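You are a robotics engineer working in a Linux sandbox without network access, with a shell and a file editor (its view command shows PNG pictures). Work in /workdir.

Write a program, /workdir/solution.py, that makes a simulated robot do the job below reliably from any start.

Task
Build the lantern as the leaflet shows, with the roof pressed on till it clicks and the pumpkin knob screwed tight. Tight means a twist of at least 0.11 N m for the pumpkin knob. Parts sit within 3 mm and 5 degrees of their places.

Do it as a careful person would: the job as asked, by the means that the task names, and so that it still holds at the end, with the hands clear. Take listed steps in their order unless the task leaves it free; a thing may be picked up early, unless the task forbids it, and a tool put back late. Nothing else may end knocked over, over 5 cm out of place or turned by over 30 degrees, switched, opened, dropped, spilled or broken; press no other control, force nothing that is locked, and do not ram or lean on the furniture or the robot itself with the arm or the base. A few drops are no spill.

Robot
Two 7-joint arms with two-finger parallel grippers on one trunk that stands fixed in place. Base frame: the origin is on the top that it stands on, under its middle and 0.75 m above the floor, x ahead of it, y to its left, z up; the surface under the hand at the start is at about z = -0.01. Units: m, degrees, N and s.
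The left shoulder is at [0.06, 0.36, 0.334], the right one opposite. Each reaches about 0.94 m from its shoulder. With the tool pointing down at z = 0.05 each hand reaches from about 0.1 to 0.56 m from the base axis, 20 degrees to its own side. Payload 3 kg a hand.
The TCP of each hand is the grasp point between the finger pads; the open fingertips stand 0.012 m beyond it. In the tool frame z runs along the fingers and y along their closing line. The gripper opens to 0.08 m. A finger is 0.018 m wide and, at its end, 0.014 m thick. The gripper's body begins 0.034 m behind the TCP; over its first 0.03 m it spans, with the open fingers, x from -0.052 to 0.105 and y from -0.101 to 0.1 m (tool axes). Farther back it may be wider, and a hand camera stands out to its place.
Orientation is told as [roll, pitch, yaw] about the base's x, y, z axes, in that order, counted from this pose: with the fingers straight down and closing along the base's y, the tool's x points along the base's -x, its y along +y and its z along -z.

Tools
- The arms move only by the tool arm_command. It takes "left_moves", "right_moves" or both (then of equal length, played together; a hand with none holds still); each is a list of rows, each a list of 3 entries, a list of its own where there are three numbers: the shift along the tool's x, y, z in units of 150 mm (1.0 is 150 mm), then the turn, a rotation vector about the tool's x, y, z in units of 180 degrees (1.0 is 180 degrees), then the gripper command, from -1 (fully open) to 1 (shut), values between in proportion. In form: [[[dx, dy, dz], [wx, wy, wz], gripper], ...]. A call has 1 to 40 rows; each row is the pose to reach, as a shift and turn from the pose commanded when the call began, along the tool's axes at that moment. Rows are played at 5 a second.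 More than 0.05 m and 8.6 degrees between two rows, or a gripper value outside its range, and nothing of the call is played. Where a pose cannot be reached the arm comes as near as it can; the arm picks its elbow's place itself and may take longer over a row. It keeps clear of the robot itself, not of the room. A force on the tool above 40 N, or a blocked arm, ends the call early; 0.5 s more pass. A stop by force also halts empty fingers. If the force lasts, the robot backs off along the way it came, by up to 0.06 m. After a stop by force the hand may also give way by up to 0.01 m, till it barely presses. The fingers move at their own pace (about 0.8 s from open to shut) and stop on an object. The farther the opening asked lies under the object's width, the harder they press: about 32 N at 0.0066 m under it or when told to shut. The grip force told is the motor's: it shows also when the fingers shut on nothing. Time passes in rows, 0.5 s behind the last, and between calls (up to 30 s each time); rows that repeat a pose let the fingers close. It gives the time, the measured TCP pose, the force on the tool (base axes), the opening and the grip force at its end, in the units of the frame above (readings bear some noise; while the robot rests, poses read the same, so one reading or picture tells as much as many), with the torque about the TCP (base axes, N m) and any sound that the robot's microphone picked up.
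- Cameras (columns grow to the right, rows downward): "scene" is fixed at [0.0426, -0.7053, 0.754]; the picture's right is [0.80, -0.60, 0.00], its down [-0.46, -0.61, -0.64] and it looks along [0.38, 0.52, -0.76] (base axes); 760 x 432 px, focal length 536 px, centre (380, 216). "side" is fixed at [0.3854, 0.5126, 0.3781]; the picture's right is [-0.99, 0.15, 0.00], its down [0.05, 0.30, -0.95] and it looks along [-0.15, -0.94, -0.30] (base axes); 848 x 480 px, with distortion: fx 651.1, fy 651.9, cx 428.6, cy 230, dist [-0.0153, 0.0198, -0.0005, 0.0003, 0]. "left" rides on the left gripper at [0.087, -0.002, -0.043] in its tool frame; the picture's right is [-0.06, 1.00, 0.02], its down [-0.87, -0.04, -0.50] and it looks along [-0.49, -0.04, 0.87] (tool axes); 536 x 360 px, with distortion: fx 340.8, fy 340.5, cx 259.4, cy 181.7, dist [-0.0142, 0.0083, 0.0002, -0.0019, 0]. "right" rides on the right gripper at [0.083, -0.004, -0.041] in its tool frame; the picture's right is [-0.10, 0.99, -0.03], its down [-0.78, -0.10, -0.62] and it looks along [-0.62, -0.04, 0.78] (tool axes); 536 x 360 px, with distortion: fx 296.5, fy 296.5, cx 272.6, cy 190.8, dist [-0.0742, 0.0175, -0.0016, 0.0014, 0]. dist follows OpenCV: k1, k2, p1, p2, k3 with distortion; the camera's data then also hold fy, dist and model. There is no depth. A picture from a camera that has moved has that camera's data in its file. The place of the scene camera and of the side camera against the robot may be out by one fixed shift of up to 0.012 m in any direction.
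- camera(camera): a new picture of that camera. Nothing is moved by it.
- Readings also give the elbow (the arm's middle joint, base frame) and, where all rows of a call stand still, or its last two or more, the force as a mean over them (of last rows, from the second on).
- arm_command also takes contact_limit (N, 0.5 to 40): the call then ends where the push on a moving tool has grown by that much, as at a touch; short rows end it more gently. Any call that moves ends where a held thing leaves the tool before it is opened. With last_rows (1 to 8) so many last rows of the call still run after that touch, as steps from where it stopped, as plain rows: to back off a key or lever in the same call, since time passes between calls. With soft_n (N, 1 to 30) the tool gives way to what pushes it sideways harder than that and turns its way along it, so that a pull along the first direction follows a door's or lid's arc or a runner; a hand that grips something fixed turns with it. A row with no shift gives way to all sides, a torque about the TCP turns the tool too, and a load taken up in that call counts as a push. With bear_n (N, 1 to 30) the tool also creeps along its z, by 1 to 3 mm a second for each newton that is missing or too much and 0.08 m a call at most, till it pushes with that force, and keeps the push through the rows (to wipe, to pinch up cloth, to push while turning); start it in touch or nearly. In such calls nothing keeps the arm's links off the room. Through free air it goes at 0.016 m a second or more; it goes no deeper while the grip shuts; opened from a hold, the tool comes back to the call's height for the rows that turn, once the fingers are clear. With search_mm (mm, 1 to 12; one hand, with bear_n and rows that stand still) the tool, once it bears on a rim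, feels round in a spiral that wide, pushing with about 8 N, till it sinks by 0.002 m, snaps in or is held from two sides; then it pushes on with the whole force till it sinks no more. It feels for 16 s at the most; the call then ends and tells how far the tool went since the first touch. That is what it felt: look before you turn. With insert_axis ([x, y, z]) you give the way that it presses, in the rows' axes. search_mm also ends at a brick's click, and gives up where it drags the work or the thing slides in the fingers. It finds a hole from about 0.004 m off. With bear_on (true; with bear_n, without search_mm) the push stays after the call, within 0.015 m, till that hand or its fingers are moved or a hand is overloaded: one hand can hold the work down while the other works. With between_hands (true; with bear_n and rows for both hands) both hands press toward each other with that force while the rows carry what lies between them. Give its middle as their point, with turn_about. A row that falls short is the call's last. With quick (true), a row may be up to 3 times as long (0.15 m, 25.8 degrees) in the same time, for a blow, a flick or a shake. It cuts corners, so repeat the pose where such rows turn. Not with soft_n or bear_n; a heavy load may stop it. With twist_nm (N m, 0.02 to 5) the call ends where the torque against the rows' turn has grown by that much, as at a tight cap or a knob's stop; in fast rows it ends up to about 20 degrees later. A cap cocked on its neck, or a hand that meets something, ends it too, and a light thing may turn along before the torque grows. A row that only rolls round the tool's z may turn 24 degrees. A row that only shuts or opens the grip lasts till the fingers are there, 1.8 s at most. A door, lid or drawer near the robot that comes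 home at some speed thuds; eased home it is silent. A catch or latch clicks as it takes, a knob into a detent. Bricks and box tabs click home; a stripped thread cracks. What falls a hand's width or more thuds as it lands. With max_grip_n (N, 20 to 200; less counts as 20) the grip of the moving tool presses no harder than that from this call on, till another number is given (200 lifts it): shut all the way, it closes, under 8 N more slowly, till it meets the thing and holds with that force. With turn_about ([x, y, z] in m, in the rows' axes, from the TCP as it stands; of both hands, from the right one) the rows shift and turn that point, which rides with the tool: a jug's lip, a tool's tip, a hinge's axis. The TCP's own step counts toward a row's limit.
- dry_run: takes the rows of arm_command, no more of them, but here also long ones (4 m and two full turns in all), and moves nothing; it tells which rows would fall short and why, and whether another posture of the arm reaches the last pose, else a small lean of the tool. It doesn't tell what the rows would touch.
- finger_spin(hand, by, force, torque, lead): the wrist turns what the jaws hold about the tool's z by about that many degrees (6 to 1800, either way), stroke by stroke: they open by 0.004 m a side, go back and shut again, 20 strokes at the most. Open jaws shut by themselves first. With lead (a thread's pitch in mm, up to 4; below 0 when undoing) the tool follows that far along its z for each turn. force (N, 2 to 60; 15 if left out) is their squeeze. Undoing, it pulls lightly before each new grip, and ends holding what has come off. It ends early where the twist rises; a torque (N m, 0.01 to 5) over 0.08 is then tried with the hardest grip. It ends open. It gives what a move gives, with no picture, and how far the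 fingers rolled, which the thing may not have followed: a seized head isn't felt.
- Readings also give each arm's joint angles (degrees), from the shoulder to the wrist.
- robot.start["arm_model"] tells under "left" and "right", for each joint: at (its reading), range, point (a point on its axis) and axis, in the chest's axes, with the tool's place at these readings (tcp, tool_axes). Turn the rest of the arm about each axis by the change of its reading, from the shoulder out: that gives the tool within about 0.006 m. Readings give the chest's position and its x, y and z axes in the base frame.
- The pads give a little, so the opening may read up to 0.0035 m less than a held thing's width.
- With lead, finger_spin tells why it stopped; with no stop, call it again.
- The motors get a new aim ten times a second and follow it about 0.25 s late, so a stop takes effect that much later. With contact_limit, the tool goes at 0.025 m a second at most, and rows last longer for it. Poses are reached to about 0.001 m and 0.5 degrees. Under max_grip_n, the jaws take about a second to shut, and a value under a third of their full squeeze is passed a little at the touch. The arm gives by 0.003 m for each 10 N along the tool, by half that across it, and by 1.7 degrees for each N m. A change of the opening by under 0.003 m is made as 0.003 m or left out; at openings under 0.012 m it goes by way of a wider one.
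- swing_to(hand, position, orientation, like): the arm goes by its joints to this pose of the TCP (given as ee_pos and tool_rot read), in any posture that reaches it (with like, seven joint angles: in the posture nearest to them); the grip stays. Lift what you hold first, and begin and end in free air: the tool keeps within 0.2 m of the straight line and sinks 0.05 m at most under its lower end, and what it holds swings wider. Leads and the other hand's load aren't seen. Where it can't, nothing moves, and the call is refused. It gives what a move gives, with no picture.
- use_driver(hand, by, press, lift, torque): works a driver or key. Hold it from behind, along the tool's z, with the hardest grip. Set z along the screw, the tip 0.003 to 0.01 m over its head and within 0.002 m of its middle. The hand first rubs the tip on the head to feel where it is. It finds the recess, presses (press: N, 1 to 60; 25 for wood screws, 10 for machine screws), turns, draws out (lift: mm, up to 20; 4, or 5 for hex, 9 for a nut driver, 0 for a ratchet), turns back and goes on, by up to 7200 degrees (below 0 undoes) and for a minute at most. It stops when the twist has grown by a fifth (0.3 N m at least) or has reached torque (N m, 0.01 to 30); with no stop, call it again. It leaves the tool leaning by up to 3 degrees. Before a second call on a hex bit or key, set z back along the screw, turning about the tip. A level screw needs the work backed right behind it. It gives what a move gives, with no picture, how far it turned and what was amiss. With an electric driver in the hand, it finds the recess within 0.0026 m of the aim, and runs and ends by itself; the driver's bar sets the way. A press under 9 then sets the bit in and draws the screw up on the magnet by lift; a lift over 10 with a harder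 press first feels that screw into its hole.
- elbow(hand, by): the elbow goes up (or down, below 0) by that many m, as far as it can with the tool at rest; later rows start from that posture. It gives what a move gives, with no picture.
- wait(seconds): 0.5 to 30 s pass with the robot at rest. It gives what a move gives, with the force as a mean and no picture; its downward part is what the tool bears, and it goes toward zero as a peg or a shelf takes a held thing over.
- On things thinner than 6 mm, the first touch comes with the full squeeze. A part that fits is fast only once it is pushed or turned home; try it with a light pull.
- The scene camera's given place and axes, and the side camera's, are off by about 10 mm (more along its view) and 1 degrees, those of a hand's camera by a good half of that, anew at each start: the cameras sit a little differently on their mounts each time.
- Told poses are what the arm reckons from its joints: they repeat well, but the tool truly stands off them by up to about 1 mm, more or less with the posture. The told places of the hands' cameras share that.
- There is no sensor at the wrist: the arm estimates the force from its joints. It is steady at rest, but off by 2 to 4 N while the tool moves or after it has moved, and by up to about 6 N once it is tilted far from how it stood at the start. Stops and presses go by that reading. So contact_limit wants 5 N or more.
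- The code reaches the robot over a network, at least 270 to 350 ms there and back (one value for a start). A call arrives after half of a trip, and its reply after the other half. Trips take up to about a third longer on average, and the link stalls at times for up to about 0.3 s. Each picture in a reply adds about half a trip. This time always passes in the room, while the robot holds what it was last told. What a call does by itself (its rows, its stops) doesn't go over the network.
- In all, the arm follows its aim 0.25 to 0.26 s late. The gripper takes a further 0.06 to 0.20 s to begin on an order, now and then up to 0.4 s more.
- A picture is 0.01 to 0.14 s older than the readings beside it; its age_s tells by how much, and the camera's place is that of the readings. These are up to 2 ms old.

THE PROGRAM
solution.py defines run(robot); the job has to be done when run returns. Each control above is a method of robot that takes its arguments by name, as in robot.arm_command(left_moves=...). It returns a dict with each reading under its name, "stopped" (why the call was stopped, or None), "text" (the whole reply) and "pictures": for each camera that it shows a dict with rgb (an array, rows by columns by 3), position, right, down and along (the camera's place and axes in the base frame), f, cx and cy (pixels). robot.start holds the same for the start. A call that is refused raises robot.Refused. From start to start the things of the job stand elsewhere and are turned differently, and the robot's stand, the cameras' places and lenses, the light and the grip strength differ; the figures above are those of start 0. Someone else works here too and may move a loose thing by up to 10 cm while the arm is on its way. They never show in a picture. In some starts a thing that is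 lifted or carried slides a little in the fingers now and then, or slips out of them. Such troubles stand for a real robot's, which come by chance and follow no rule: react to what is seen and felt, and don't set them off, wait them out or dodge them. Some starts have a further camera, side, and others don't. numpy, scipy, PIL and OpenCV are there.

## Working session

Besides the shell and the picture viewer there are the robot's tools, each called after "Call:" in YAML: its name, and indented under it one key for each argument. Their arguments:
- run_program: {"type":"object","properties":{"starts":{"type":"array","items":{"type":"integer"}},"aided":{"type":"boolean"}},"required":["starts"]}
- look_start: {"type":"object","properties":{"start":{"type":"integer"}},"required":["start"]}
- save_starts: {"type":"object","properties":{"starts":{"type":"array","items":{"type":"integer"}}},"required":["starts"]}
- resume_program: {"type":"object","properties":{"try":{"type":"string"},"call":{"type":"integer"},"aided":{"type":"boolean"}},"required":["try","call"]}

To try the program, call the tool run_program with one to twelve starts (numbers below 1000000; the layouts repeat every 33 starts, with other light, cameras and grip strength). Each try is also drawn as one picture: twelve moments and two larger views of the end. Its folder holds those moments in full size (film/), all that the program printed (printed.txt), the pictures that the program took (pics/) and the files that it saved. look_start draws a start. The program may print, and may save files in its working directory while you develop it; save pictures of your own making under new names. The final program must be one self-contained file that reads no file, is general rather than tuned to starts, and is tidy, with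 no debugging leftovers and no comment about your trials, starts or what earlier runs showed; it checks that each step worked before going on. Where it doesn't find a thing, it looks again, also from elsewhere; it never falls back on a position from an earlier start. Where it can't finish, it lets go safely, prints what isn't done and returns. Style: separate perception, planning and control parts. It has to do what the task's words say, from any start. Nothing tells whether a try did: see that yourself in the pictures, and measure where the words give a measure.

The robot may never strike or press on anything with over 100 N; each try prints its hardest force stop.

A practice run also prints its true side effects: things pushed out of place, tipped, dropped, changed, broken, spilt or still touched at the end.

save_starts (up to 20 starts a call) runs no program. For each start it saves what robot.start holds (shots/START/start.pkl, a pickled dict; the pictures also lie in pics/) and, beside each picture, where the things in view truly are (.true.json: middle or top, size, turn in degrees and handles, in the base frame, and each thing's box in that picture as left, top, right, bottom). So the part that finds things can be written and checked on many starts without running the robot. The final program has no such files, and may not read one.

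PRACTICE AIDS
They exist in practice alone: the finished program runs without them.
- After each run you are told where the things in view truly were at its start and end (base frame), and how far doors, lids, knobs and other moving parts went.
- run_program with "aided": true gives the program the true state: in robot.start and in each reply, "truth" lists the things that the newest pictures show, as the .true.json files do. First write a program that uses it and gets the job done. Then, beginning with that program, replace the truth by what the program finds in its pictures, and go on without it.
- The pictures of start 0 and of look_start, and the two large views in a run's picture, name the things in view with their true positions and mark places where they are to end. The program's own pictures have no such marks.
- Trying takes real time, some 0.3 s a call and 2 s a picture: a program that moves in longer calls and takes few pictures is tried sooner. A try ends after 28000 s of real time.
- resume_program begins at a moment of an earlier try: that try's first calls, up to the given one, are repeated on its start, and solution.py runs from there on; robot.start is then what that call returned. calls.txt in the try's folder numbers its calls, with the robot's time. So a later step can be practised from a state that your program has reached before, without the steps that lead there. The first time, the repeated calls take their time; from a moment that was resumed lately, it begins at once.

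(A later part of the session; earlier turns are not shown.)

```bash
cd /workdir && cat src/00_head.py src/10_shapes.py src/12_parts.py
```

```text
"""Builds the toy lantern: candle, four panes, roof and pumpkin knob.

The file has four parts: geometry, perception, planning and control.
Lengths are in metres and angles in radians, except where the robot is spoken to.
"""
import itertools
from collections import namedtuple

import cv2
import numpy as np
from scipy import ndimage
from scipy.optimize import linear_sum_assignment
from scipy.spatial import ConvexHull, cKDTree
from scipy.spatial.transform import Rotation

# ======================================================================================
# GEOMETRY
# ======================================================================================

MM = 0.001
DEG = np.pi / 180
HANDS = ("left", "right")
UP = np.array([0.0, 0.0, 1.0])
TOOL_DOWN = np.diag([-1.0, 1.0, -1.0])
TABLE = np.array([(-0.1, -1.0), (0.7, 0.5)])  # the corners of the area that is searched
FENCE = np.array([(-0.4, -1.0), (0.62, 0.9)])  # the arms stay in here, clear of the walls
TALLEST = 0.28  # no thing on the table is higher


def other(hand):
    return HANDS[1 - HANDS.index(hand)]


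def wrap(angle, period=2 * np.pi):
    return (angle + period / 2) % period - period / 2


def unit(v):
    return v / np.maximum(np.linalg.norm(v, axis=-1, keepdims=True), 1e-12)


def ramp(x, zero, one):
    return np.clip((x - zero) / (one - zero), 0, 1)


def turn(axis, angle):
    """Rotation matrices about coordinate axis 0, 1 or 2; the angle may be an array."""
    c, s = np.cos(angle), np.sin(angle)
    i, j = (axis + 1) % 3, (axis + 2) % 3
    rot = np.zeros(np.shape(angle) + (3, 3))
    rot[..., axis, axis] = 1
    rot[..., i, i], rot[..., j, j], rot[..., i, j], rot[..., j, i] = c, c, -s, s
    return rot


def rot_exp(vector):
    return Rotation.from_rotvec(vector).as_matrix()


def rot_log(rot):
    return Rotation.from_matrix(rot).as_rotvec()


def pose(position=(0, 0, 0), rot=np.eye(3)):
    """4 x 4 poses from positions and rotations."""
    position, rot = np.asarray(position, float), np.asarray(rot, float)
    out = np.zeros(np.broadcast_shapes(position.shape[:-1], rot.shape[:-2]) + (4, 4))
    out[..., :3, :3], out[..., :3, 3], out[..., 3, 3] = rot, position, 1
    return out


def inverse(p):
    rot = np.swapaxes(p[..., :3, :3], -1, -2)
    return pose(-(rot @ p[..., :3, 3:])[..., 0], rot)


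def apply(p, points):
    return np.asarray(points) @ p[:3, :3].T + p[:3, 3]


def shifted(p, shift):
    """The pose moved along the base's axes."""
    return pose(p[..., :3, 3] + shift, p[..., :3, :3])


def nudge(step):
    """The pose for a step of three shifts and a rotation vector."""
    return pose(step[:3], rot_exp(step[3:]))


def blend(a, b, share):
    """The pose that share of the way from a to b."""
    step = inverse(a) @ b
    return a @ nudge(share * np.append(step[:3, 3], rot_log(step[:3, :3])))


def upright(x, y, z, yaw=0.0):
    return pose((x, y, z), turn(2, yaw))


def yaw_of(p):
    return np.arctan2(p[1, 0], p[0, 0])


def lean_of(p):
    return np.arccos(np.clip(p[2, 2], -1, 1))


def gap(a, b):
    """Distance and angle between two poses."""
    return (np.linalg.norm(a[:3, 3] - b[:3, 3]),
            np.linalg.norm(rot_log(a[:3, :3].T @ b[:3, :3])))


def thinned(points, cell):
    return points[np.unique(np.round(points / cell), axis=0, return_index=True)[1]]


class Solid:
    """A convex piece of a part. Its faces across y lose their colour when seen flatter than the gloss angle."""

    def __init__(self, colour, corners, gloss=0.0):
        self.colour, self.corners, self.gloss = colour, np.asarray(corners, float), gloss
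        self.breadth = np.median(np.ptp(self.corners, axis=0))
        hull = ConvexHull(self.corners)
        self.planes = np.unique(hull.equations.round(7), axis=0)
        face, k = np.nonzero(hull.neighbors > np.arange(len(hull.simplices))[:, None])
        sides = np.stack([hull.equations[face], hull.equations[hull.neighbors[face, k]]], 1)
        ends = np.stack([hull.simplices[face, (k + 1) % 3], hull.simplices[face, (k + 2) % 3]], 1)
        bent = (sides[:, 0, :3] * sides[:, 1, :3]).sum(1) < 1 - 1e-7
        self.sides, self.edges = sides[bent], self.corners[ends[bent]]

    def outline(self, eye, spacing):
        """Points of the outline as seen from the eye, and the outward direction at each."""
        facing = self.sides @ np.append(eye, 1) / np.linalg.norm(self.edges.mean(1) - eye, axis=1)[:, None]
        shown = facing > np.sin(self.gloss) * abs(self.sides[..., 1])
        rim = shown.sum(1) == 1
        start, along = self.edges[rim, 0], self.edges[rim, 1] - self.edges[rim, 0]
        normal = np.cross(along, unit(start - eye))
        length = np.linalg.norm(normal, axis=1)
        normal = unit(normal) * np.sign((normal * self.sides[rim][~shown[rim], :3]).sum(1))[:, None]
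        marks = np.arange(spacing / 2, length.sum(), spacing)
        edge = np.searchsorted(np.cumsum(length), marks).clip(0, len(length) - 1)
        share = 1 - (np.cumsum(length)[edge] - marks) / length[edge]
        return start[edge] + share[:, None] * along[edge], normal[edge]

    def skin(self, spacing=0.004):
        """Points all over the surface."""
        axes = [np.linspace(low, high, int((high - low) / spacing) + 2)
                for low, high in zip(self.corners.min(0), self.corners.max(0))]
        points = np.stack(np.meshgrid(*axes), -1).reshape(-1, 3)
        height = (points @ self.planes[:, :3].T + self.planes[:, 3]).max(1)
        return np.vstack([self.corners, points[(height < 0.2 * spacing) & (height > -0.8 * spacing)]])

    def entry(self, eye, points):
        """Where the rays to the points enter the solid, as a share of the way (inf: nowhere)."""
        height = self.planes @ np.append(eye, 1)
        rate = (points - eye) @ self.planes[:, :3].T + 1e-15
        share = -height / rate
        first = np.where(rate < 0, share, 0).max(1)
        last = np.where(rate > 0, share, np.inf).min(1)
        return np.where(first < last, first, np.inf)


class Shape:
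    """A part as a set of solids. Its origin is the middle of its foot, with z up."""

    def __init__(self, *solids):
        self.solids = solids
        corners = np.vstack([s.corners for s in solids])
        self.low, self.high = corners.min(0), corners.max(0)
        self.middle = (self.low + self.high) / 2
        self.skin = np.vstack([s.skin() for s in solids])
        self.balls = np.insert(thinned(self.skin, 0.012), 3, 0.01, axis=1)
        self.radius = np.linalg.norm(corners - self.middle, axis=1).max()

    def first_hit(self, eye, points):
        """For each ray: the share of the way at which it meets the shape, and the colour there."""
        shares = np.array([s.entry(eye, points) for s in self.solids])
        return shares.min(0), np.array([s.colour for s in self.solids])[shares.argmin(0)]

    def hides(self, eye, points):
        near = np.linalg.norm(np.cross(unit(points - eye), self.middle - eye), axis=1) < self.radius
        near[near] = self.first_hit(eye, points[near])[0] < 1
        return near

    def outline(self, eye, spacing, rim):
        """The visible colour borders: points, outward directions and the colours inside."""
        solids = [s for s in self.solids if s is self.solids[0] or s.breadth > 3.5 * rim]
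        pieces = [s.outline(eye, spacing) for s in solids]
        points, outward = (np.vstack(x) for x in zip(*pieces))
        colours = np.concatenate([np.full(len(p[0]), s.colour) for p, s in zip(pieces, solids)])
        for beside in (0.05 * rim, rim) * (len(self.solids) > 1):
            share, colour = self.first_hit(eye, points + beside * outward)
            shown = np.isinf(share) | ((share > 0.98) & (colour != colours))
            points, outward, colours = points[shown], outward[shown], colours[shown]
        return points, outward, colours


def block(colour, xs, ys, zs, yaw=0.0, gloss=0.0):
    return Solid(colour, np.array(list(itertools.product(xs, ys, zs))) @ turn(2, yaw).T, gloss)


def turned(colour, profile, sides=32):
    """A solid of revolution from (radius, height) pairs."""
    angles = np.arange(sides) * 2 * np.pi / sides
    return Solid(colour, [(r * np.cos(a), r * np.sin(a), z) for r, z in profile for a in angles])


def squared(colour, profile):
    """A solid with a square section from (half width, height) pairs."""
    return Solid(colour, [(x * w, y * w, z) for w, z in profile for x in (-1, 1) for y in (-1, 1)])


BLACK, STEEL, ORANGE, YELLOW, GREEN, PURPLE, CREAM, GOLD, WOOD, VIVID = range(10)
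FLOOR, RING_TOP, POST_TOP, SLOT, ROOF_SEAT = 0.014, 0.0205, 0.092, 0.048, 0.085
BOSS_TOP, STUD_TOP = 0.0534, 0.062
PANE_HALF, PANE_TOP = 0.0445, 0.077
HOLDER_SLOTS = [pose((0, y, 0.007)) for y in (-0.069, -0.023, 0.023, 0.069)]

# In the leaflet's order, which also runs clockwise round the frame as seen from above.
PANES = {"yellow pane": YELLOW, "purple pane": PURPLE, "green pane": GREEN, "orange pane": ORANGE}

# Where each part belongs, in the order of the work: (the part that takes it, its pose there).
SEATS = {"candle": ("frame", pose(FLOOR * UP)),
         **{name: ("frame", pose(rot=turn(2, -k * np.pi / 2)) @ pose((0, SLOT, FLOOR))) for k, name in enumerate(PANES)},
         "roof": ("frame", pose(ROOF_SEAT * UP)), "knob": ("roof", pose(BOSS_TOP * UP))}


def frame_shape():
    solids = [squared(BLACK, [(0.058, 0), (0.058, FLOOR - MM), (0.057, FLOOR)]),
              turned(GOLD, [(0.0235, RING_TOP - 0.3 * MM), (0.0235, RING_TOP)], 48),
              turned(BLACK, [(0.0195, RING_TOP), (0.0195, RING_TOP + 0.01 * MM)], 48)]
    post, height = (0.045, 0.055), (FLOOR, POST_TOP - 0.3 * MM)
    for yaw in np.arange(4) * np.pi / 2:
        solids.append(block(BLACK, post, post, height, yaw))
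        for rib in ((0.0415, 0.046), (0.05, 0.055)):
            solids.append(block(BLACK, (0.0415, 0.045), rib, height, yaw))
            solids.append(block(BLACK, rib, (0.0415, 0.045), height, yaw))
    return Shape(*solids)


SHAPES = {
    "frame": frame_shape(),
    "holder": Shape(block(WOOD, (-0.04, 0.04), (-0.088, 0.088), (0, 0.018))),
    "roof": Shape(squared(BLACK, [(0.061, 0), (0.061, 0.0095), (0.02, 0.033)]),
                  turned(BLACK, [(0.0176, 0.033), (0.0176, BOSS_TOP)]),
                  turned(STEEL, [(0.0025, BOSS_TOP), (0.0025, STUD_TOP)], 16)),
    "candle": Shape(turned(CREAM, [(0.019, 0), (0.019, 0.055)], 48),
                    turned(GOLD, [(0.002, 0.053), (0.0045, 0.06), (0.0007, 0.071)], 12)),
    "knob": Shape(turned(ORANGE, [(0.0157 * np.cos(a), 0.013 + 0.012 * np.sin(a))
                                  for a in np.linspace(-1.2, 1.2, 9)], 24),
                  turned(ORANGE, [(0.0098, 0), (0.0098, 0.006)], 24),
                  turned(GREEN, [(0.0026, 0.022), (0.0021, 0.029)], 12)),
    **{name: Shape(block(colour, (-PANE_HALF, PANE_HALF), (-0.0015, 0.0015), (0, PANE_TOP), gloss=16 * DEG))
       for name, colour in PANES.items()},
}
FULL_HOLDER = Shape(Solid(VIVID, SHAPES["holder"].solids[0].corners),
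                    *(Solid(VIVID, apply(slot, SHAPES["green pane"].solids[0].corners)) for slot in HOLDER_SLOTS))
```

```bash
cd /workdir && cat src/14_kinematics.py src/15_robot.py src/20_view.py
```

```text
class Kinematics:
    """One arm. Joint vectors follow its Denavit-Hartenberg table, not the readings."""

    UPPER, FORE, CRANK, WRIST, TOOL = 0.316, 0.384, 0.0825, 0.088, 0.207
    CHAIN = ((0, 0, 0), (0, 0, -90), (0, UPPER, 90), (CRANK, 0, 90),
             (-CRANK, FORE, -90), (0, 0, 90), (WRIST, 0, 90))
    ZERO = np.array([0, 0, 0, 0, 0, 180, 0]) * DEG
    FLANGE = pose((0, 0, TOOL), turn(2, np.pi))

    def __init__(self, hand, start):
        model = start["arm_model"][hand]
        self.shoulder = np.add(start["chest position"], model["point"][0])
        mirror = np.sign(model["axis"][0][2])
        self.signs = np.array([mirror, 1, mirror, -1, mirror, -1, mirror])
        ends = self.from_reading(np.transpose(model["range"]))
        self.low, self.high = ends.min(0), ends.max(0)
        self.links = [pose((a, 0, 0), turn(0, twist * DEG)) @ pose((0, 0, d))
                      for a, d, twist in self.CHAIN]

    def from_reading(self, degrees):
        return np.asarray(degrees) * DEG * self.signs + self.ZERO

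    def to_reading(self, q):
        return (q - self.ZERO) * self.signs / DEG

    def frames(self, q):
        """Poses of the seven links and the tool, shaped (..., 8, 4, 4)."""
        frame, out = pose(self.shoulder), []
        for i, link in enumerate(self.links):
            frame = frame @ link @ pose(rot=turn(2, q[..., i]))
            out.append(frame)
        return np.stack(out + [frame @ self.FLANGE], axis=-3)

    def tool(self, q):
        return self.frames(q)[..., 7, :, :]

    def margin(self, q):
        """The angle left to the nearest joint limit."""
        return np.minimum(q - self.low, self.high - q).min(-1)

    def solve(self, tools, step=4 * DEG):
        """All postures for the tool poses, sampled over the last joint: (pose index, joints)."""
        a, d3, d5 = self.CRANK, self.UPPER, self.FORE
        rolls = np.arange(self.low[6] + step / 2, self.high[6], step)
        index = np.repeat(np.arange(len(tools)), len(rolls))
        q7 = np.tile(rolls, len(tools))
        last = (tools @ inverse(self.FLANGE))[index]
        rot6 = last[:, :3, :3] @ turn(2, -q7) @ turn(0, -np.pi / 2)
        to_shoulder = self.shoulder - last[:, :3, 3] + self.WRIST * rot6[:, :, 0]
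        v = np.einsum("nij,ni->nj", rot6, to_shoulder)
        k_cos, k_sin = d3 * d5 - a * a, -a * (d3 + d5)
        bend = ((v ** 2).sum(1) - 2 * a * a - d3 * d3 - d5 * d5) / (2 * np.hypot(k_cos, k_sin))
        q4 = np.arctan2(k_sin, k_cos) - np.arccos(np.clip(bend, -1, 1))
        u, w = a - a * np.cos(q4) - d3 * np.sin(q4), a * np.sin(q4) - d5 - d3 * np.cos(q4)
        ok = (abs(bend) < 1) & (abs(v[:, 2]) < u) & (q4 > self.low[3])
        index, q7, q4, rot6, v, u, w = (x[ok] for x in (index, q7, q4, rot6, v, u, w))
        found = []
        twist = np.arcsin(v[:, 2] / u)
        for q5 in (twist, wrap(np.pi - twist)):
            q6 = np.arctan2(w, u * np.cos(q5)) - np.arctan2(v[:, 1], v[:, 0])
            rot3 = (rot6 @ turn(2, -q6) @ turn(0, -np.pi / 2) @ turn(2, -q5) @ turn(0, np.pi / 2)
                    @ turn(2, -q4) @ turn(0, -np.pi / 2))
            for s in (1, -1):
                found.append(np.stack([np.arctan2(s * rot3[:, 1, 2], s * rot3[:, 0, 2]),
                                       s * np.arccos(np.clip(rot3[:, 2, 2], -1, 1)),
                                       np.arctan2(s * rot3[:, 2, 1], -s * rot3[:, 2, 0]),
                                       q4, q5, q6 % (2 * np.pi), q7], axis=1))
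        q, index = np.concatenate(found), np.tile(index, 4)
        ok = self.margin(q) > 0
        return index[ok], q[ok]

    def follow(self, q, tools, ease=0):
        """The postures nearest to q that reach the tool poses, and whether they do.

        For the first ease rounds the upper arm and the forearm untwist on the way.
        """
        for remaining in range(4 + ease, -1, -1):
            frames = self.frames(q)
            now = frames[:, 7]
            spin = 0.5 * np.cross(now[:, :3, :3], tools[:, :3, :3], axis=1).sum(2)
            error = np.hstack([tools[:, :3, 3] - now[:, :3, 3], spin])
            if not remaining:
                return q, np.linalg.norm(error, axis=1) < MM
            axes = frames[:, :7, :3, 2]
            jac = np.concatenate([np.cross(axes, now[:, None, :3, 3] - frames[:, :7, :3, 3]), axes], 2)
            wish = np.clip(-q, -0.3, 0.3) * (0, 0, 1, 0, 1, 0, 0) * (remaining > 4)
            error -= (wish[:, None] @ jac)[:, 0]
            gram = np.swapaxes(jac, 1, 2) @ jac + 1e-5 * np.eye(6)
            q = q + np.clip(wish + (jac @ np.linalg.solve(gram, error[..., None]))[..., 0], -0.4, 0.4)

    def untwisted(self, q, tools):
        """Other postures for the same tool poses, with the elbow as upright as it goes."""
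        wrists = self.frames(q)[:, 4, :3, 3] - self.shoulder
        seeds = q * (0, 0, 0, 1, 0, 1, 1)
        seeds[:, 0] = np.arctan2(wrists[:, 1], wrists[:, 0])
        return self.follow(seeds, tools, ease=6)[0]


def beads(start, end, radius, count):
    """A row of balls (x, y, z, radius)."""
    return np.column_stack([np.linspace(start, end, count), np.full(count, radius)])


def carried(poses, balls):
    """The balls as they lie under each of the poses."""
    centres = balls[:, :3] @ np.swapaxes(poses[..., :3, :3], -1, -2) + poses[..., None, :3, 3]
    return np.concatenate([centres, np.broadcast_to(balls[:, 3:], centres.shape[:-1] + (1,))], -1)


def between(first, second):
    """The least gap between two sets of balls."""
    a, b = first[..., :3], np.swapaxes(second[..., :3], -1, -2)
    squares = (a * a).sum(-1)[..., None] + (b * b).sum(-2)[..., None, :] - 2 * a @ b
    return (np.sqrt(squares.clip(0)) - first[..., 3:] - second[..., None, :, 3]).min((-1, -2))


def ball_depth(balls, eye, directions):
    """How far the rays run from the eye before they meet a ball (inf: never)."""
    centres = balls[:, :3] - eye
    along = directions @ centres.T
    inside = balls[:, 3] ** 2 - (centres ** 2).sum(1) + along ** 2
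    entry = along - np.sqrt(inside.clip(0))
    return np.where((inside > 0) & (entry > 0.01), entry, np.inf).min(-1)


def tool_pose(reading, hand):
    rot = Rotation.from_euler("xyz", reading[hand + "_tool_rot"], degrees=True).as_matrix()
    return pose(reading[hand + "_ee_pos"], rot @ TOOL_DOWN)


def camera_pose(picture):
    axes = np.stack([picture["right"], picture["down"], picture["along"]], axis=1)
    return pose(picture["position"], Rotation.from_matrix(axes).as_matrix())


POLE = np.vstack([beads((0, 0, 0.12), (-0.25, 0, 0.9), 0.033, 22),
                  beads((-0.24, -0.04, 0.97), (-0.24, 0.04, 0.97), 0.16, 2)])
POLE_FOOT = Shape(turned(BLACK, [(0.06, 0), (0.047, 0.08)]), block(BLACK, (-0.11, 0.068), (-0.04, 0.04), (0.1, 0.124)))
TRUNK = np.vstack([POLE, beads((0, 0, 0.015), (0, 0, 0.075), 0.06, 3),
                   beads((0.04, 0, 0.11), (-0.08, 0, 0.11), 0.042, 4)])


class Arm(Kinematics):
    """An arm with its body as balls. The links are the right arm's; the left arm is its mirror image."""

    LINKS = [np.vstack(rows) for rows in (
        [beads((0, -0.075, 0), (0, -0.02, 0), 0.06, 2)],
        [beads((0, 0, 0.02), (0, -0.012, 0.077), 0.065, 2), beads((0, -0.07, 0.03), (0, -0.18, 0), 0.062, 3)],
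        [beads((0, 0, -0.1), (0.04, 0.03, -0.04), 0.06, 2), beads((0.08, 0.02, 0), (0.078, 0.058, 0), 0.06, 2)],
        [beads((0, 0, 0.02), (0, 0, 0.06), 0.056, 2), beads((-0.05, 0.04, 0.025), (-0.082, 0.1, 0), 0.06, 2)],
        [beads((0, 0, -0.22), (0, 0.035, -0.18), 0.056, 2), beads((0, 0.075, -0.14), (0, 0.09, -0.05), 0.04, 3),
         beads((0, 0.04, 0), (0, 0.08, 0), 0.053, 2)],
        [beads((0, 0, 0.008), (0.045, 0, 0), 0.053, 2), beads((0.088, 0.035, 0), (0.088, -0.015, 0), 0.05, 2)])]
    FOOT = np.vstack([beads((0, 0, -0.22), (0, 0, -0.04), 0.062, 6), beads((0, 0, -0.3), (0, 0, -0.26), 0.072, 2),
                      beads((-0.09, 0, -0.3), (-0.04, 0, -0.3), 0.082, 2)])
    KEEP_OUT = beads((0.005, 0.007, -0.266), (0.005, 0.007, -0.208), 0.092, 2)
    HAND = np.vstack([beads((-0.008, -0.09, -0.046), (-0.008, 0.09, -0.046), 0.013, 13),
                      beads((0.008, -0.09, -0.046), (0.008, 0.09, -0.046), 0.013, 13),
                      beads((0, -0.078, -0.078), (0, 0.078, -0.078), 0.031, 7),
                      beads((0, 0, -0.105), (0, 0, -0.14), 0.047, 2),
                      beads((0, 0.045, -0.127), (0, 0.068, -0.125), 0.027, 2),
                      beads((-0.042, -0.012, -0.054), (-0.042, 0.012, -0.054), 0.0125, 2),
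                      beads((-0.038, 0, -0.068), (-0.038, 0, -0.074), 0.02, 2)])
    ROUGH_HAND = np.vstack([beads((0, -0.06, -0.07), (0, 0.06, -0.07), 0.052, 3),
                            beads((0, -0.03, -0.01), (0, 0.03, -0.01), 0.028, 2),
                            beads((0.05, 0, -0.07), (0.095, 0, -0.055), 0.028, 2),
                            beads((0, 0, -0.13), (0, 0.04, -0.125), 0.05, 2)])

    def __init__(self, hand, start):
        super().__init__(hand, start)
        self.outward = np.sign(self.shoulder[1])
        self.body = [balls * np.where(np.arange(4) == 1 + k % 2, -self.outward, 1) for k, balls in enumerate(self.LINKS)]
        self.bracket = inverse(tool_pose(start, hand)) @ camera_pose(start["pictures"][hand])
        camera = apply(self.bracket, (0, 0, -0.015))
        self.hand = np.vstack([self.HAND, beads((0.04, 0, -0.08), camera, 0.012, 4), beads(camera, camera, 0.023, 1)])
        self.foot = carried(pose(self.shoulder), self.FOOT)
        self.keep_out = carried(pose(self.shoulder), self.KEEP_OUT)
        self.plate = block(BLACK, (-0.16, 0.095), (-0.095, 0.095), (-MM, 0)).skin(0.008) + self.shoulder * (1, 1, 0)

    def gripper(self, opening):
        """The balls of the hand and its fingers, in the tool's frame."""
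        tip, root = opening / 2 + 0.007, opening / 2 + 0.013
        return np.vstack([self.hand] + [rows for side in (-1, 1) for rows in (
            beads((0, side * tip, 0.003), (0, side * tip, -0.007), 0.0095, 2),
            beads((0, side * root, -0.018), (0, side * root, -0.03), 0.014, 2))])

    @staticmethod
    def guard(opening):
        """The hand as the robot reckons it when it keeps it out of the balls round the arms' feet."""
        tip = opening / 2 + 0.005
        return np.vstack([(0.076, 0, -0.074, 0.034), (-0.027, 0, -0.06, 0.028),
                          beads((0, -0.085, -0.046), (0, 0.085, -0.046), 0.022, 2),
                          beads((0, -tip, -0.003), (0, tip, -0.003), 0.019, 2)])

    def balls(self, q, hand=ROUGH_HAND):
        """The balls of the moving links from the shoulder out, then those given for the hand."""
        frames = self.frames(q)
        return np.concatenate([carried(frames[..., i, :, :], balls) for i, balls in enumerate(self.body)]
                              + [carried(frames[..., 7, :, :], hand)], axis=-2)


# ======================================================================================
# PERCEPTION
# ======================================================================================

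# colour: (hue, hue tolerance, least saturation, most saturation)
HUES = {ORANGE: (19, 13, 0.62, 2), YELLOW: (47, 13, 0.45, 2), GREEN: (100, 32, 0.38, 2),
        PURPLE: (275, 32, 0.33, 2), CREAM: (50, 30, 0.095, 0.33), GOLD: (42, 22, 0.45, 2),
        WOOD: (27, 15, 0.33, 0.85), VIVID: (0, 360, 0.33, 2)}
GAMMA = 2.2


def likeness(colour, rgb):
    """How much each value, balanced on the table top, looks like the colour: from 0 to 1."""
    hsv = cv2.cvtColor(np.asarray(rgb, np.float32).reshape(1, -1, 3), cv2.COLOR_RGB2HSV)
    hue, saturation, value = np.moveaxis(hsv.reshape(rgb.shape), -1, 0)
    if colour == BLACK:
        return ramp(value, 0.9, 0.45) * ramp(saturation * value, 0.2, 0.1)
    if colour == STEEL:
        return ramp(value, 0.35, 0.9) * ramp(saturation, 0.35, 0.2)
    middle, tolerance, least, most = HUES[colour]
    return (ramp(abs(wrap(hue - middle, 360)), 1.25 * tolerance, 0.75 * tolerance)
            * ramp(saturation, 0.7 * least, 1.2 * least)
            * ramp(saturation, 1.15 * most, 0.9 * most) * ramp(value, 0.1, 0.22))


def likenesses(colours, rgb):
    """The same with one colour for each row."""
    like = np.zeros(rgb.shape[:-1])
    for colour in np.unique(colours):
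        like[colours == colour] = likeness(colour, rgb[colours == colour])
    return like


def sample(image, pixels, how=cv2.INTER_LINEAR):
    """The image's values at an array of (column, row) pairs."""
    flat = np.asarray(pixels, np.float32).reshape(-1, 2)
    grid = np.pad(flat, ((0, -len(flat) % 256 or 256), (0, 0))).reshape(-1, 256, 2)
    values = cv2.remap(image, grid, None, how, borderMode=cv2.BORDER_REPLICATE)
    return values.reshape((-1,) + image.shape[2:])[:len(flat)].reshape(pixels.shape[:-1] + image.shape[2:])


class View:
    """A picture of a hand's camera, undistorted and balanced so that the table top is (1, 1, 1)."""

    COARSE = 4

    def __init__(self, picture, hand, stance, bracket, robot_balls):
        told = camera_pose(picture)
        self.hand, self.stance, self.bracket = hand, stance, bracket
        self.lens = np.array([[picture["f"], 0, picture["cx"] - 0.5],
                              [0, picture.get("fy", picture["f"]), picture["cy"] - 0.5], [0, 0, 1]])
        self.height, self.width = picture["rgb"].shape[:2]
        maps = cv2.initUndistortRectifyMap(self.lens, np.asarray(picture.get("dist", np.zeros(5)), float),
                                           None, self.lens, (self.width, self.height), cv2.CV_32FC1)
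        raw = cv2.remap(np.asarray(picture["rgb"], np.uint8), *maps, cv2.INTER_CUBIC,
                        borderMode=cv2.BORDER_REPLICATE)
        pixels = self.grid(self.COARSE)
        self.robot_depth = ball_depth(robot_balls, told[:3, 3], unit(self.rays(told, pixels))).astype(np.float32)
        white = self._table_colour(sample(cv2.blur(raw, (3, 3)), pixels).astype(np.float32),
                                   self.on_level(told, pixels, 0.0))
        self.light = cv2.GaussianBlur((raw / white) ** GAMMA, (0, 0), 0.6)

    def _table_colour(self, colours, spots):
        top = colours.max(-1)
        grey = (np.ptp(colours, axis=-1) < 0.3 * top) & (top > 0.55 * np.percentile(top, 80))
        table = (grey & np.isinf(self.robot_depth)
                 & (abs(spots[..., 0] - 0.22) < 0.2) & (abs(spots[..., 1]) < 0.9))
        chosen = next(m for m in (table, grey, top >= 0) if m.sum() > 300)
        return np.median(colours[chosen], axis=0).clip(10)

    def grid(self, step):
        return np.stack(np.meshgrid(np.arange(0, self.width, step), np.arange(0, self.height, step)), -1)

    def colours(self, pixels):
        return sample(self.light, pixels) ** (1 / GAMMA)

    def project(self, camera, points):
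        """Pixels of the points, and whether they lie in the picture with no robot in the way."""
        local = (points - camera[:3, 3]) @ camera[:3, :3]
        pixels = local[..., :2] / np.maximum(local[..., 2:], 0.01) * np.diag(self.lens)[:2] + self.lens[:2, 2]
        free = sample(self.robot_depth, pixels / self.COARSE, cv2.INTER_NEAREST) > np.linalg.norm(local, axis=-1)
        return pixels, (free & (local[..., 2] > 0.02) & (pixels > 3).all(-1)
                        & (pixels < (self.width - 4, self.height - 4)).all(-1))

    def rays(self, camera, pixels):
        plane = (pixels - self.lens[:2, 2]) / np.diag(self.lens)[:2]
        return plane @ camera[:3, :2].T + camera[:3, 2]

    def on_level(self, camera, pixels, z):
        rays = self.rays(camera, pixels)
        return camera[:3, 3] + rays * (z - camera[2, 3]) / np.minimum(rays[..., 2:], -0.01)

    def borders(self, pixels, normals, colours, reach):
        """Looks along each normal for the border of a colour: (offset, confidence, whether the colour is inside)."""
        steps = np.arange(-reach - 3, reach + 3.1, 0.5)
        line = pixels[:, None] + steps[:, None] * normals[:, None]
        across = (normals[:, ::-1] * (1.2, -1.2))[:, None]
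        profile = sample(self.light, np.stack([line - across, line, line + across])).mean(0)
        like = likenesses(colours, profile ** (1 / GAMMA))
        profile[colours == ORANGE] *= (0.3, 1, 1.5)  # on orange, red changes as much with the shading
        slope = np.linalg.norm(profile[:, 6:-4] - profile[:, 4:-6], axis=2)
        before, here, after = slope[:, :-2], slope[:, 1:-1], slope[:, 2:]
        faint = 0.01 + 0.1 * np.linalg.norm(profile[:, 6:-6], axis=2)
        contrast = np.maximum(like[:, 1:-11], like[:, 3:-9]) - np.minimum(like[:, 9:-3], like[:, 11:-1])
        strength = ramp(contrast, 0.05, 0.5) * here / (here + faint) * ((here >= before) & (here > after))
        best = (strength * np.exp(-0.7 * (steps[6:-6] / reach) ** 2)).argmax(1)
        before, here, after, strength = (x[np.arange(len(best)), best] for x in (before, here, after, strength))
        fine = 0.25 * (after - before) / np.maximum(2 * here - before - after, 1e-6)
        return steps[6:-6][best] + fine.clip(-0.5, 0.5), strength, like[:, 2 * reach] > 0.5
```

```bash
cd /workdir && cat src/22_belief.py src/24_search.py src/26_relief.py
```

```text
def spread(x, y, z, roll=0.0, pitch=0.0, yaw=0.0):
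    """The doubt about a pose in its own axes, from millimetres and degrees."""
    return np.array([x * MM, y * MM, z * MM, roll * DEG, pitch * DEG, yaw * DEG])


class Belief:
    """Uncertain poses, each given in its parent's frame, with their joint covariance.

    Its nodes are the table, the parts, each hand's camera mount (named as the hand)
    and the stances: where a tool truly stood when a picture was taken.
    """

    def __init__(self, poses=(), parents=(), cov=np.zeros((0, 0))):
        self.poses, self.parents, self.cov = dict(poses), dict(parents), cov.copy()

    def copy(self):
        return Belief(self.poses, self.parents, self.cov)

    def parts(self):
        return [node for node in self.poses if node in SHAPES]

    def rows(self, node):
        return 6 * list(self.poses).index(node) + np.arange(6)

    def put(self, node, parent, local, doubt):
        if node in self.poses:
            self.drop(node)
        self.poses[node], self.parents[node] = local, parent
        self.cov = np.pad(self.cov, (0, 6))
        self.loosen(node, doubt)

    def drop(self, node):
        rows = self.rows(node)
        self.cov = np.delete(np.delete(self.cov, rows, 0), rows, 1)
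        del self.poses[node], self.parents[node]

    def loosen(self, node, doubt):
        rows = self.rows(node)
        self.cov[rows, rows] += doubt ** 2

    def inherit(self, node, source, share):
        """Lets a share of the source's error be part of the node's error too."""
        self.cov[self.rows(node)] += share * self.cov[self.rows(source)]
        self.cov[:, self.rows(node)] += share * self.cov[:, self.rows(source)]

    def chain(self, node):
        return [] if node is None else self.chain(self.parents[node]) + [node]

    def children(self, node):
        return [part for part in self.parts() if self.parents[part] == node]

    def place(self, node):
        parent = self.parents[node]
        return self.poses[node] if parent is None else self.place(parent) @ self.poses[node]

    def camera(self, view):
        return self.poses[view.stance] @ view.bracket @ self.poses[view.hand]


def visible_outline(belief, view, name, spacing=4):
    """A part's colour borders as the view should show them, in the part's frame."""
    shape, place, camera = SHAPES[name], belief.place(name), belief.camera(view)
    eye = apply(inverse(place), camera[:3, 3])
    pixel = np.linalg.norm(eye - shape.middle) / view.lens[0, 0]
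    points, outward, colours = shape.outline(eye, spacing * pixel, 1.5 * pixel)
    shown = view.project(camera, apply(place, points))[1]
    for cover in belief.parts():
        if cover != name and shown.any():
            relative = inverse(belief.place(cover)) @ place
            beside = points[shown] + 1.5 * pixel * outward[shown]
            shown[shown] = ~(SHAPES[cover].hides(apply(relative, eye), apply(relative, points[shown]))
                             | SHAPES[cover].hides(apply(relative, eye), apply(relative, beside)))
    return points[shown], outward[shown], colours[shown]


def in_view(belief, view, name):
    shape = SHAPES[name]
    corners = np.array(list(itertools.product(*zip(shape.low, shape.middle, shape.high))))
    return view.project(belief.camera(view), apply(belief.place(name), corners))[1].mean()


def edge_terms(belief, view, name, outline, reach):
    """What the view shows at each border point, and the slope of its misfit in pixels along the state."""
    place, camera = belief.place(name), belief.camera(view)
    points, outward = apply(place, outline[0]), outline[1] @ place[:3, :3].T
    seen, normal = apply(inverse(camera), points), (outward @ camera[:3, :3])[:, :2]
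    borders = view.borders(view.project(camera, points)[0], unit(normal), outline[2], reach)
    slopes = np.zeros((len(points), len(belief.cov)))
    movers = [(node, belief.place(node), 1) for node in belief.chain(name)]
    for node, frame, sign in movers + [(view.stance, belief.poses[view.stance], -1), (view.hand, camera, -1)]:
        along = outward @ frame[:3, :3]
        slopes[:, belief.rows(node)] += sign * np.hstack([along, np.cross(apply(inverse(frame), points), along)])
    return *borders, slopes * (view.lens[0, 0] / seen[:, 2] / np.linalg.norm(normal, axis=1))[:, None]


def fit(prior, views, names, reaches=(8, 5, 3, 2, 2)):
    """Moves the belief until the parts' outlines lie on the edges in the views.

    Returns the new belief and, for each part, an array with a row for each view: the numbers of
    border points that were confirmed, that were looked for, and that showed the colour but no edge.
    """
    belief, size = prior.copy(), len(prior.cov)
    step = np.zeros(size)
    for count, reach in enumerate(reaches):
        if count in (0, len(reaches) - 2):
            outlines = {(k, name): visible_outline(belief, view, name)
                        for k, view in enumerate(views) for name in names if in_view(belief, view, name)}
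        stiffness, pull = np.zeros((size, size)), np.zeros(size)
        tally = {name: np.zeros((len(views), 3)) for name in names}
        for (k, name), outline in outlines.items():
            if len(outline[0]):
                misfit, confidence, filled, slopes = edge_terms(belief, views[k], name, outline, reach)
                met = (confidence > 0.15) & (abs(misfit) < 1.3)
                tally[name][k] = met.sum(), len(met), (filled & ~met).sum()
                weight = confidence / (1 + (4 * misfit / reach) ** 2)
                if belief.parents[name] == "table":
                    weight[outline[0][:, 2] < MM] *= 0.2  # the contact shadow blurs a part's foot
                weight /= 0.5 + weight.sum() / 80  # errors along one outline are not independent
                stiffness += slopes.T @ (slopes * weight[:, None])
                pull += slopes.T @ (weight * misfit)
        belief.cov = np.linalg.solve(np.eye(size) + prior.cov @ stiffness, prior.cov)
        step = belief.cov @ (pull + stiffness @ step)
        belief.poses = {node: local @ nudge(move)
                        for (node, local), move in zip(prior.poses.items(), step.reshape(-1, 6))}
    belief.cov = (belief.cov + belief.cov.T) / 2
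    return belief, tally


def support(counts, excuse=0.0):
    """The share of an outline that was confirmed; a handful of points counts for little.

    Shadow, gloss or a backdrop of the same colour can hide an edge: that much of such points is excused.
    """
    confirmed, sought, edgeless = np.reshape(counts, (-1, 3)).sum(0)
    return confirmed / (sought - excuse * edgeless + 5)


# What gives a part away from afar: colours, the height at which they show, and their patch's size.
CUES = {"frame": ((GOLD, 0.02, 0.016), (BLACK, 0.014, 0.035)),
        "holder": tuple((colour, 0.055, 0.06) for colour in PANES.values()),
        "roof": ((BLACK, 0.015, 0.035),), "candle": ((CREAM, 0.035, 0.014),), "knob": ((ORANGE, 0.013, 0.011),)}
SYMMETRY = {"frame": 4, "roof": 4, "candle": 24, "knob": 24, "holder": 2, **dict.fromkeys(PANES, 2)}
IN_HOLDER = spread(1.5, 0.7, 0.7, 5, 0.3, 0.7)
CONFIRMED, STILL_THERE = 0.55, 0.42  # shares of an outline: to find a part, and to keep it


def on_table(name):
    return spread(6, 6, 0.2, yaw=6 * (SYMMETRY[name] < 24))


def table_grid(corners, cell, z):
    xs, ys = (np.arange(low, high, cell) for low, high in np.transpose(corners))
    return np.stack(np.meshgrid(xs, ys, [z], indexing="ij"), -1)[:, :, 0]


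def colour_at(belief, views, colour, points):
    """How much the points show the colour, as a mean over the views that see them."""
    total, count = np.zeros((2,) + points.shape[:-1])
    for view in views:
        pixels, shown = view.project(belief.camera(view), points)
        if shown.any():
            total[shown] += likeness(colour, view.colours(pixels[shown]))
            count += shown
    return total / np.maximum(count, min(2, len(views)))


def likely_spots(belief, views, name, count, cell=0.005):
    """The places on the table that have the most of the part's colours in a patch of its size."""
    grid = table_grid(TABLE, cell, belief.place("table")[2, 3])
    cue = 1.0
    for colour, height, size in CUES[name]:
        like = colour_at(belief, views, colour, grid + height * UP)
        patch, around = (ndimage.gaussian_filter(like, k * size / cell) for k in (1, 1.8))
        cue = cue * np.maximum(patch - around, 0.1 * patch)
    peaks = (cue == ndimage.maximum_filter(cue, 9)) & (cue > 0.1 ** len(CUES[name]) * cue.max())
    return grid[peaks][np.argsort(-cue[peaks])[:count]]


def nearest_views(belief, views, spot, count):
    """The views that show the place best."""
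    ring = spot + turn(2, np.arange(8) * np.pi / 4) @ (0.04, 0, 0.03)
    merit = np.array([view.project(belief.camera(view), ring)[1].mean() ** 2
                      / np.linalg.norm(belief.camera(view)[:3, 3] - spot) for view in views])
    return [views[k] for k in np.argsort(-merit)[:count] if merit[k] > 0]


def best_overlay(belief, views, shape, guesses):
    """The guessed pose, and shift of it, whose outline best divides the shape's colours from others."""
    span = 0.35 * shape.radius + 0.005
    shifts = table_grid([(-span, -span), (span, span)], span / 6.5, 0.0).reshape(-1, 3)
    scores = np.zeros((len(guesses), len(shifts)))
    for (k, guess), view in itertools.product(enumerate(guesses), views):
        camera = belief.camera(view)
        rim = span / 8
        points, outward, colours = shape.outline(apply(inverse(guess), camera[:3, 3]), shape.radius / 8, rim)
        sides = apply(guess, [points - rim * outward, points + rim * outward])
        pixels, shown = view.project(camera, np.swapaxes(sides, 0, 1)[:, :, None] + shifts)
        like = likenesses(colours, view.colours(pixels))
        scores[k] += ((like[:, 0] - like[:, 1]) * shown.all(1)).mean(0)
    k, shift = np.unravel_index(scores.argmax(), scores.shape)
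    return shifted(guesses[k], shifts[shift])


def fill_holder(belief, views, panes):
    """Puts each pane into the holder's slot that shows its colour."""
    upper_half = np.array(list(itertools.product(np.linspace(-0.04, 0.04, 7), (-0.003, 0.003), (0.06, 0.072))))
    spots = np.array([apply(belief.place("holder") @ slot, upper_half) for slot in HOLDER_SLOTS])
    match = np.array([colour_at(belief, views, PANES[pane], spots).mean(1) for pane in panes])
    for pane, slot in zip(panes, linear_sum_assignment(-match)[1]):
        belief.put(pane, "holder", HOLDER_SLOTS[slot], IN_HOLDER)


def group_of(belief, name):
    """The part with all that it carries: their names, and one shape for them."""
    if name not in belief.poses:
        return ([name, *PANES], FULL_HOLDER) if name == "holder" else ([name], SHAPES[name])
    group, back = [part for part in belief.parts() if name in belief.chain(part)], inverse(belief.place(name))
    return group, Shape(*(Solid(solid.colour, apply(back @ belief.place(part), solid.corners))
                          for part in group for solid in SHAPES[part].solids))


def find(prior, views, name):
    """Searches the table for a part. Returns the belief with it, or None."""
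    group, shape = group_of(prior, name)
    spots, yaws = likely_spots(prior, views, name, 10), np.arange(0, 2 * np.pi / SYMMETRY[name], 15 * DEG)
    if name in prior.poses and len(group) > 1:
        spots = prior.place(name)[:3, 3] + table_grid([(-0.1, -0.1), (0.11, 0.11)], 0.066, 0.0).reshape(-1, 3)
        yaws = yaw_of(prior.place(name)) + np.arange(-3, 4) * 15 * DEG
    taken, found = [prior.place(part)[:3, 3] for part in prior.children("table") if part != name], []
    for spot in spots:
        near = nearest_views(prior, views, spot, 5)
        if not near or any(np.linalg.norm(spot - place) < 0.03 for place in taken):
            continue
        guess = best_overlay(prior, near[:3], shape, pose(spot, turn(2, yaws)))
        belief = prior.copy()
        belief.put(name, "table", inverse(belief.place("table")) @ guess, on_table(name))
        if name == "holder" and name not in prior.poses:
            fill_holder(belief, near, list(PANES))
        elif name == "holder":
            for pane in belief.children(name):
                belief.loosen(pane, IN_HOLDER)
        belief, tally = fit(belief, near, group, (10, 7, 4, 2, 2))
        if max(in_view(belief, view, name) for view in near) > 0.75:
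            found.append((np.mean([support(counts) for counts in tally.values() if counts.any()] or [0]), belief))
    share, belief = max(found, key=lambda entry: entry[0], default=(0, None))
    DEBUG("find", name, [entry[0] for entry in found])
    return belief if share > CONFIRMED else None


def texture(view):
    """The picture at half size with its shading taken out."""
    small = cv2.pyrDown(view.light) ** (1 / GAMMA)
    return small - cv2.GaussianBlur(small, (0, 0), 3)


def stereo_points(belief, view, partners, levels):
    """The view's edges in space, where two partner views agree on their height."""
    def pooled(a, b):
        return cv2.blur(cv2.transform(a * b, np.ones((1, 3))), (7, 7))

    camera, pixels, own = belief.camera(view), view.grid(2), texture(view)
    half, energy = np.diag([0.5, 0.5, 1.0]), pooled(own, own)
    rays = camera[:3, :3] @ np.linalg.inv(half @ view.lens)
    match = np.zeros((len(partners) + 1, len(levels)) + own.shape[:2], np.float32)
    for k, partner in enumerate(partners):
        there, image = belief.camera(partner), texture(partner)
        for i, z in enumerate(levels):
            plane = np.eye(3) + np.outer(camera[:3, 3] - there[:3, 3], UP) / (z - camera[2, 3])
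            moved = cv2.warpPerspective(image, half @ partner.lens @ there[:3, :3].T @ plane @ rays,
                                        own.shape[1::-1], flags=cv2.INTER_LINEAR | cv2.WARP_INVERSE_MAP)
            match[k, i] = 2 * pooled(own, moved) / (energy + pooled(moved, moved) + 0.001)
    match = np.sort(match, axis=0)[-2:].mean(0)
    heights, top = levels[match.argmax(0)], match.max(0)
    rival = np.where(abs(levels[:, None, None] - heights) > 0.025, match, -1).max(0)
    slope = np.sqrt((np.array(np.gradient(own, axis=(0, 1))) ** 2).sum((0, 3)))
    free = sample(cv2.erode(view.robot_depth, np.ones((5, 5))), pixels / view.COARSE, cv2.INTER_NEAREST) > 1
    sure = (top > 0.7) & (rival < top - 0.15) & free & (slope > 0.4 * cv2.dilate(slope, np.ones((11, 11))))
    return view.on_level(camera, pixels[sure], heights[sure, None])


def find_board(points, level, rng):
    """The largest leaning board among the points: (points on all of its face, which points it explains)."""
    trios = points[rng.integers(len(points), size=(600, 1)).repeat(3, 1)]
    trios[:, 1:] = points[cKDTree(points).query(trios[:, 1:] + rng.normal(0, 0.06, (600, 2, 3)))[1]]
    normals = unit(np.cross(trios[:, 1] - trios[:, 0], trios[:, 2] - trios[:, 0]))
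    close = abs(points @ normals.T - (normals * trios[:, 0]).sum(1)) < 0.004
    on = close[:, (close.sum(0) * (abs(abs(normals[:, 2]) - 0.6) < 0.15)).argmax()]
    for _ in range(3):
        if on.sum() < 80:
            return None
        middle = points[on].mean(0)
        normal = np.linalg.svd(points[on] - middle, full_matrices=False)[2][2]
        across = unit(np.cross(normal, UP))
        side, off = (points - middle) @ across, abs((points - middle) @ normal)
        marks = np.sort(side[off < 0.005])
        run = max(np.split(marks, np.flatnonzero(np.diff(marks) > 0.07) + 1), key=len)
        on = (off < 0.005) & (side >= run[0]) & (side <= run[-1])
    nearby = (off < 0.02) & (side > run[0] - 0.01) & (side < run[-1] + 0.01)
    if np.ptp(run) < 0.1 or on.sum() < 0.6 * nearby.sum() or abs(normal[2]) > 0.8:
        return None
    rise = np.cross(normal, across)
    sides, heights = np.meshgrid(np.arange(run[0], run[-1], 0.008), np.arange(level, TALLEST, 0.007))
    face = middle + sides.reshape(-1, 1) * across + (heights.reshape(-1, 1) - middle[2]) * rise / rise[2]
    return face, nearby


def map_clutter(belief, views, robot_balls, rng):
    """Points on all that stands on the table besides the parts and the robot.

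    Leaflets are completed to their full height. Other things count as twice as tall
    as they are seen to be, since thin rods on top of them may have been missed.
    """
    level = belief.place("table")[2, 3]
    levels = level + 0.5 - 1 / np.linspace(1 / 0.51, 1 / (0.5 - TALLEST), 90)
    points = np.vstack([stereo_points(belief, view, [v for v in views[max(k - 2, 0):k + 3]
                                                     if v is not view and v.hand == view.hand], levels)
                        for k, view in enumerate(views)])
    points = points[points[:, 2] > level + 0.007]
    points = points[cKDTree(points).query(points, 12)[0][:, -1] < 0.012]
    points = thinned(points, 0.005)
    points = points[between(np.pad(points, ((0, 0), (0, 1)))[:, None], robot_balls) > 0.025]
    for part in belief.parts():
        local = apply(inverse(belief.place(part)), points)
        points = points[((local < SHAPES[part].low - 0.018) | (local > SHAPES[part].high + 0.018)).any(1)]
    faces = []
    while len(points) > 150 and (board := find_board(points, level, rng)):
        faces.append(board[0])
        points = points[~board[1]]
    columns = [points + np.outer(points[:, 2] - level, UP) * share for share in np.linspace(-0.5, 1, 7)]
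    return np.vstack(faces + [thinned(np.vstack(columns), 0.008)])
```

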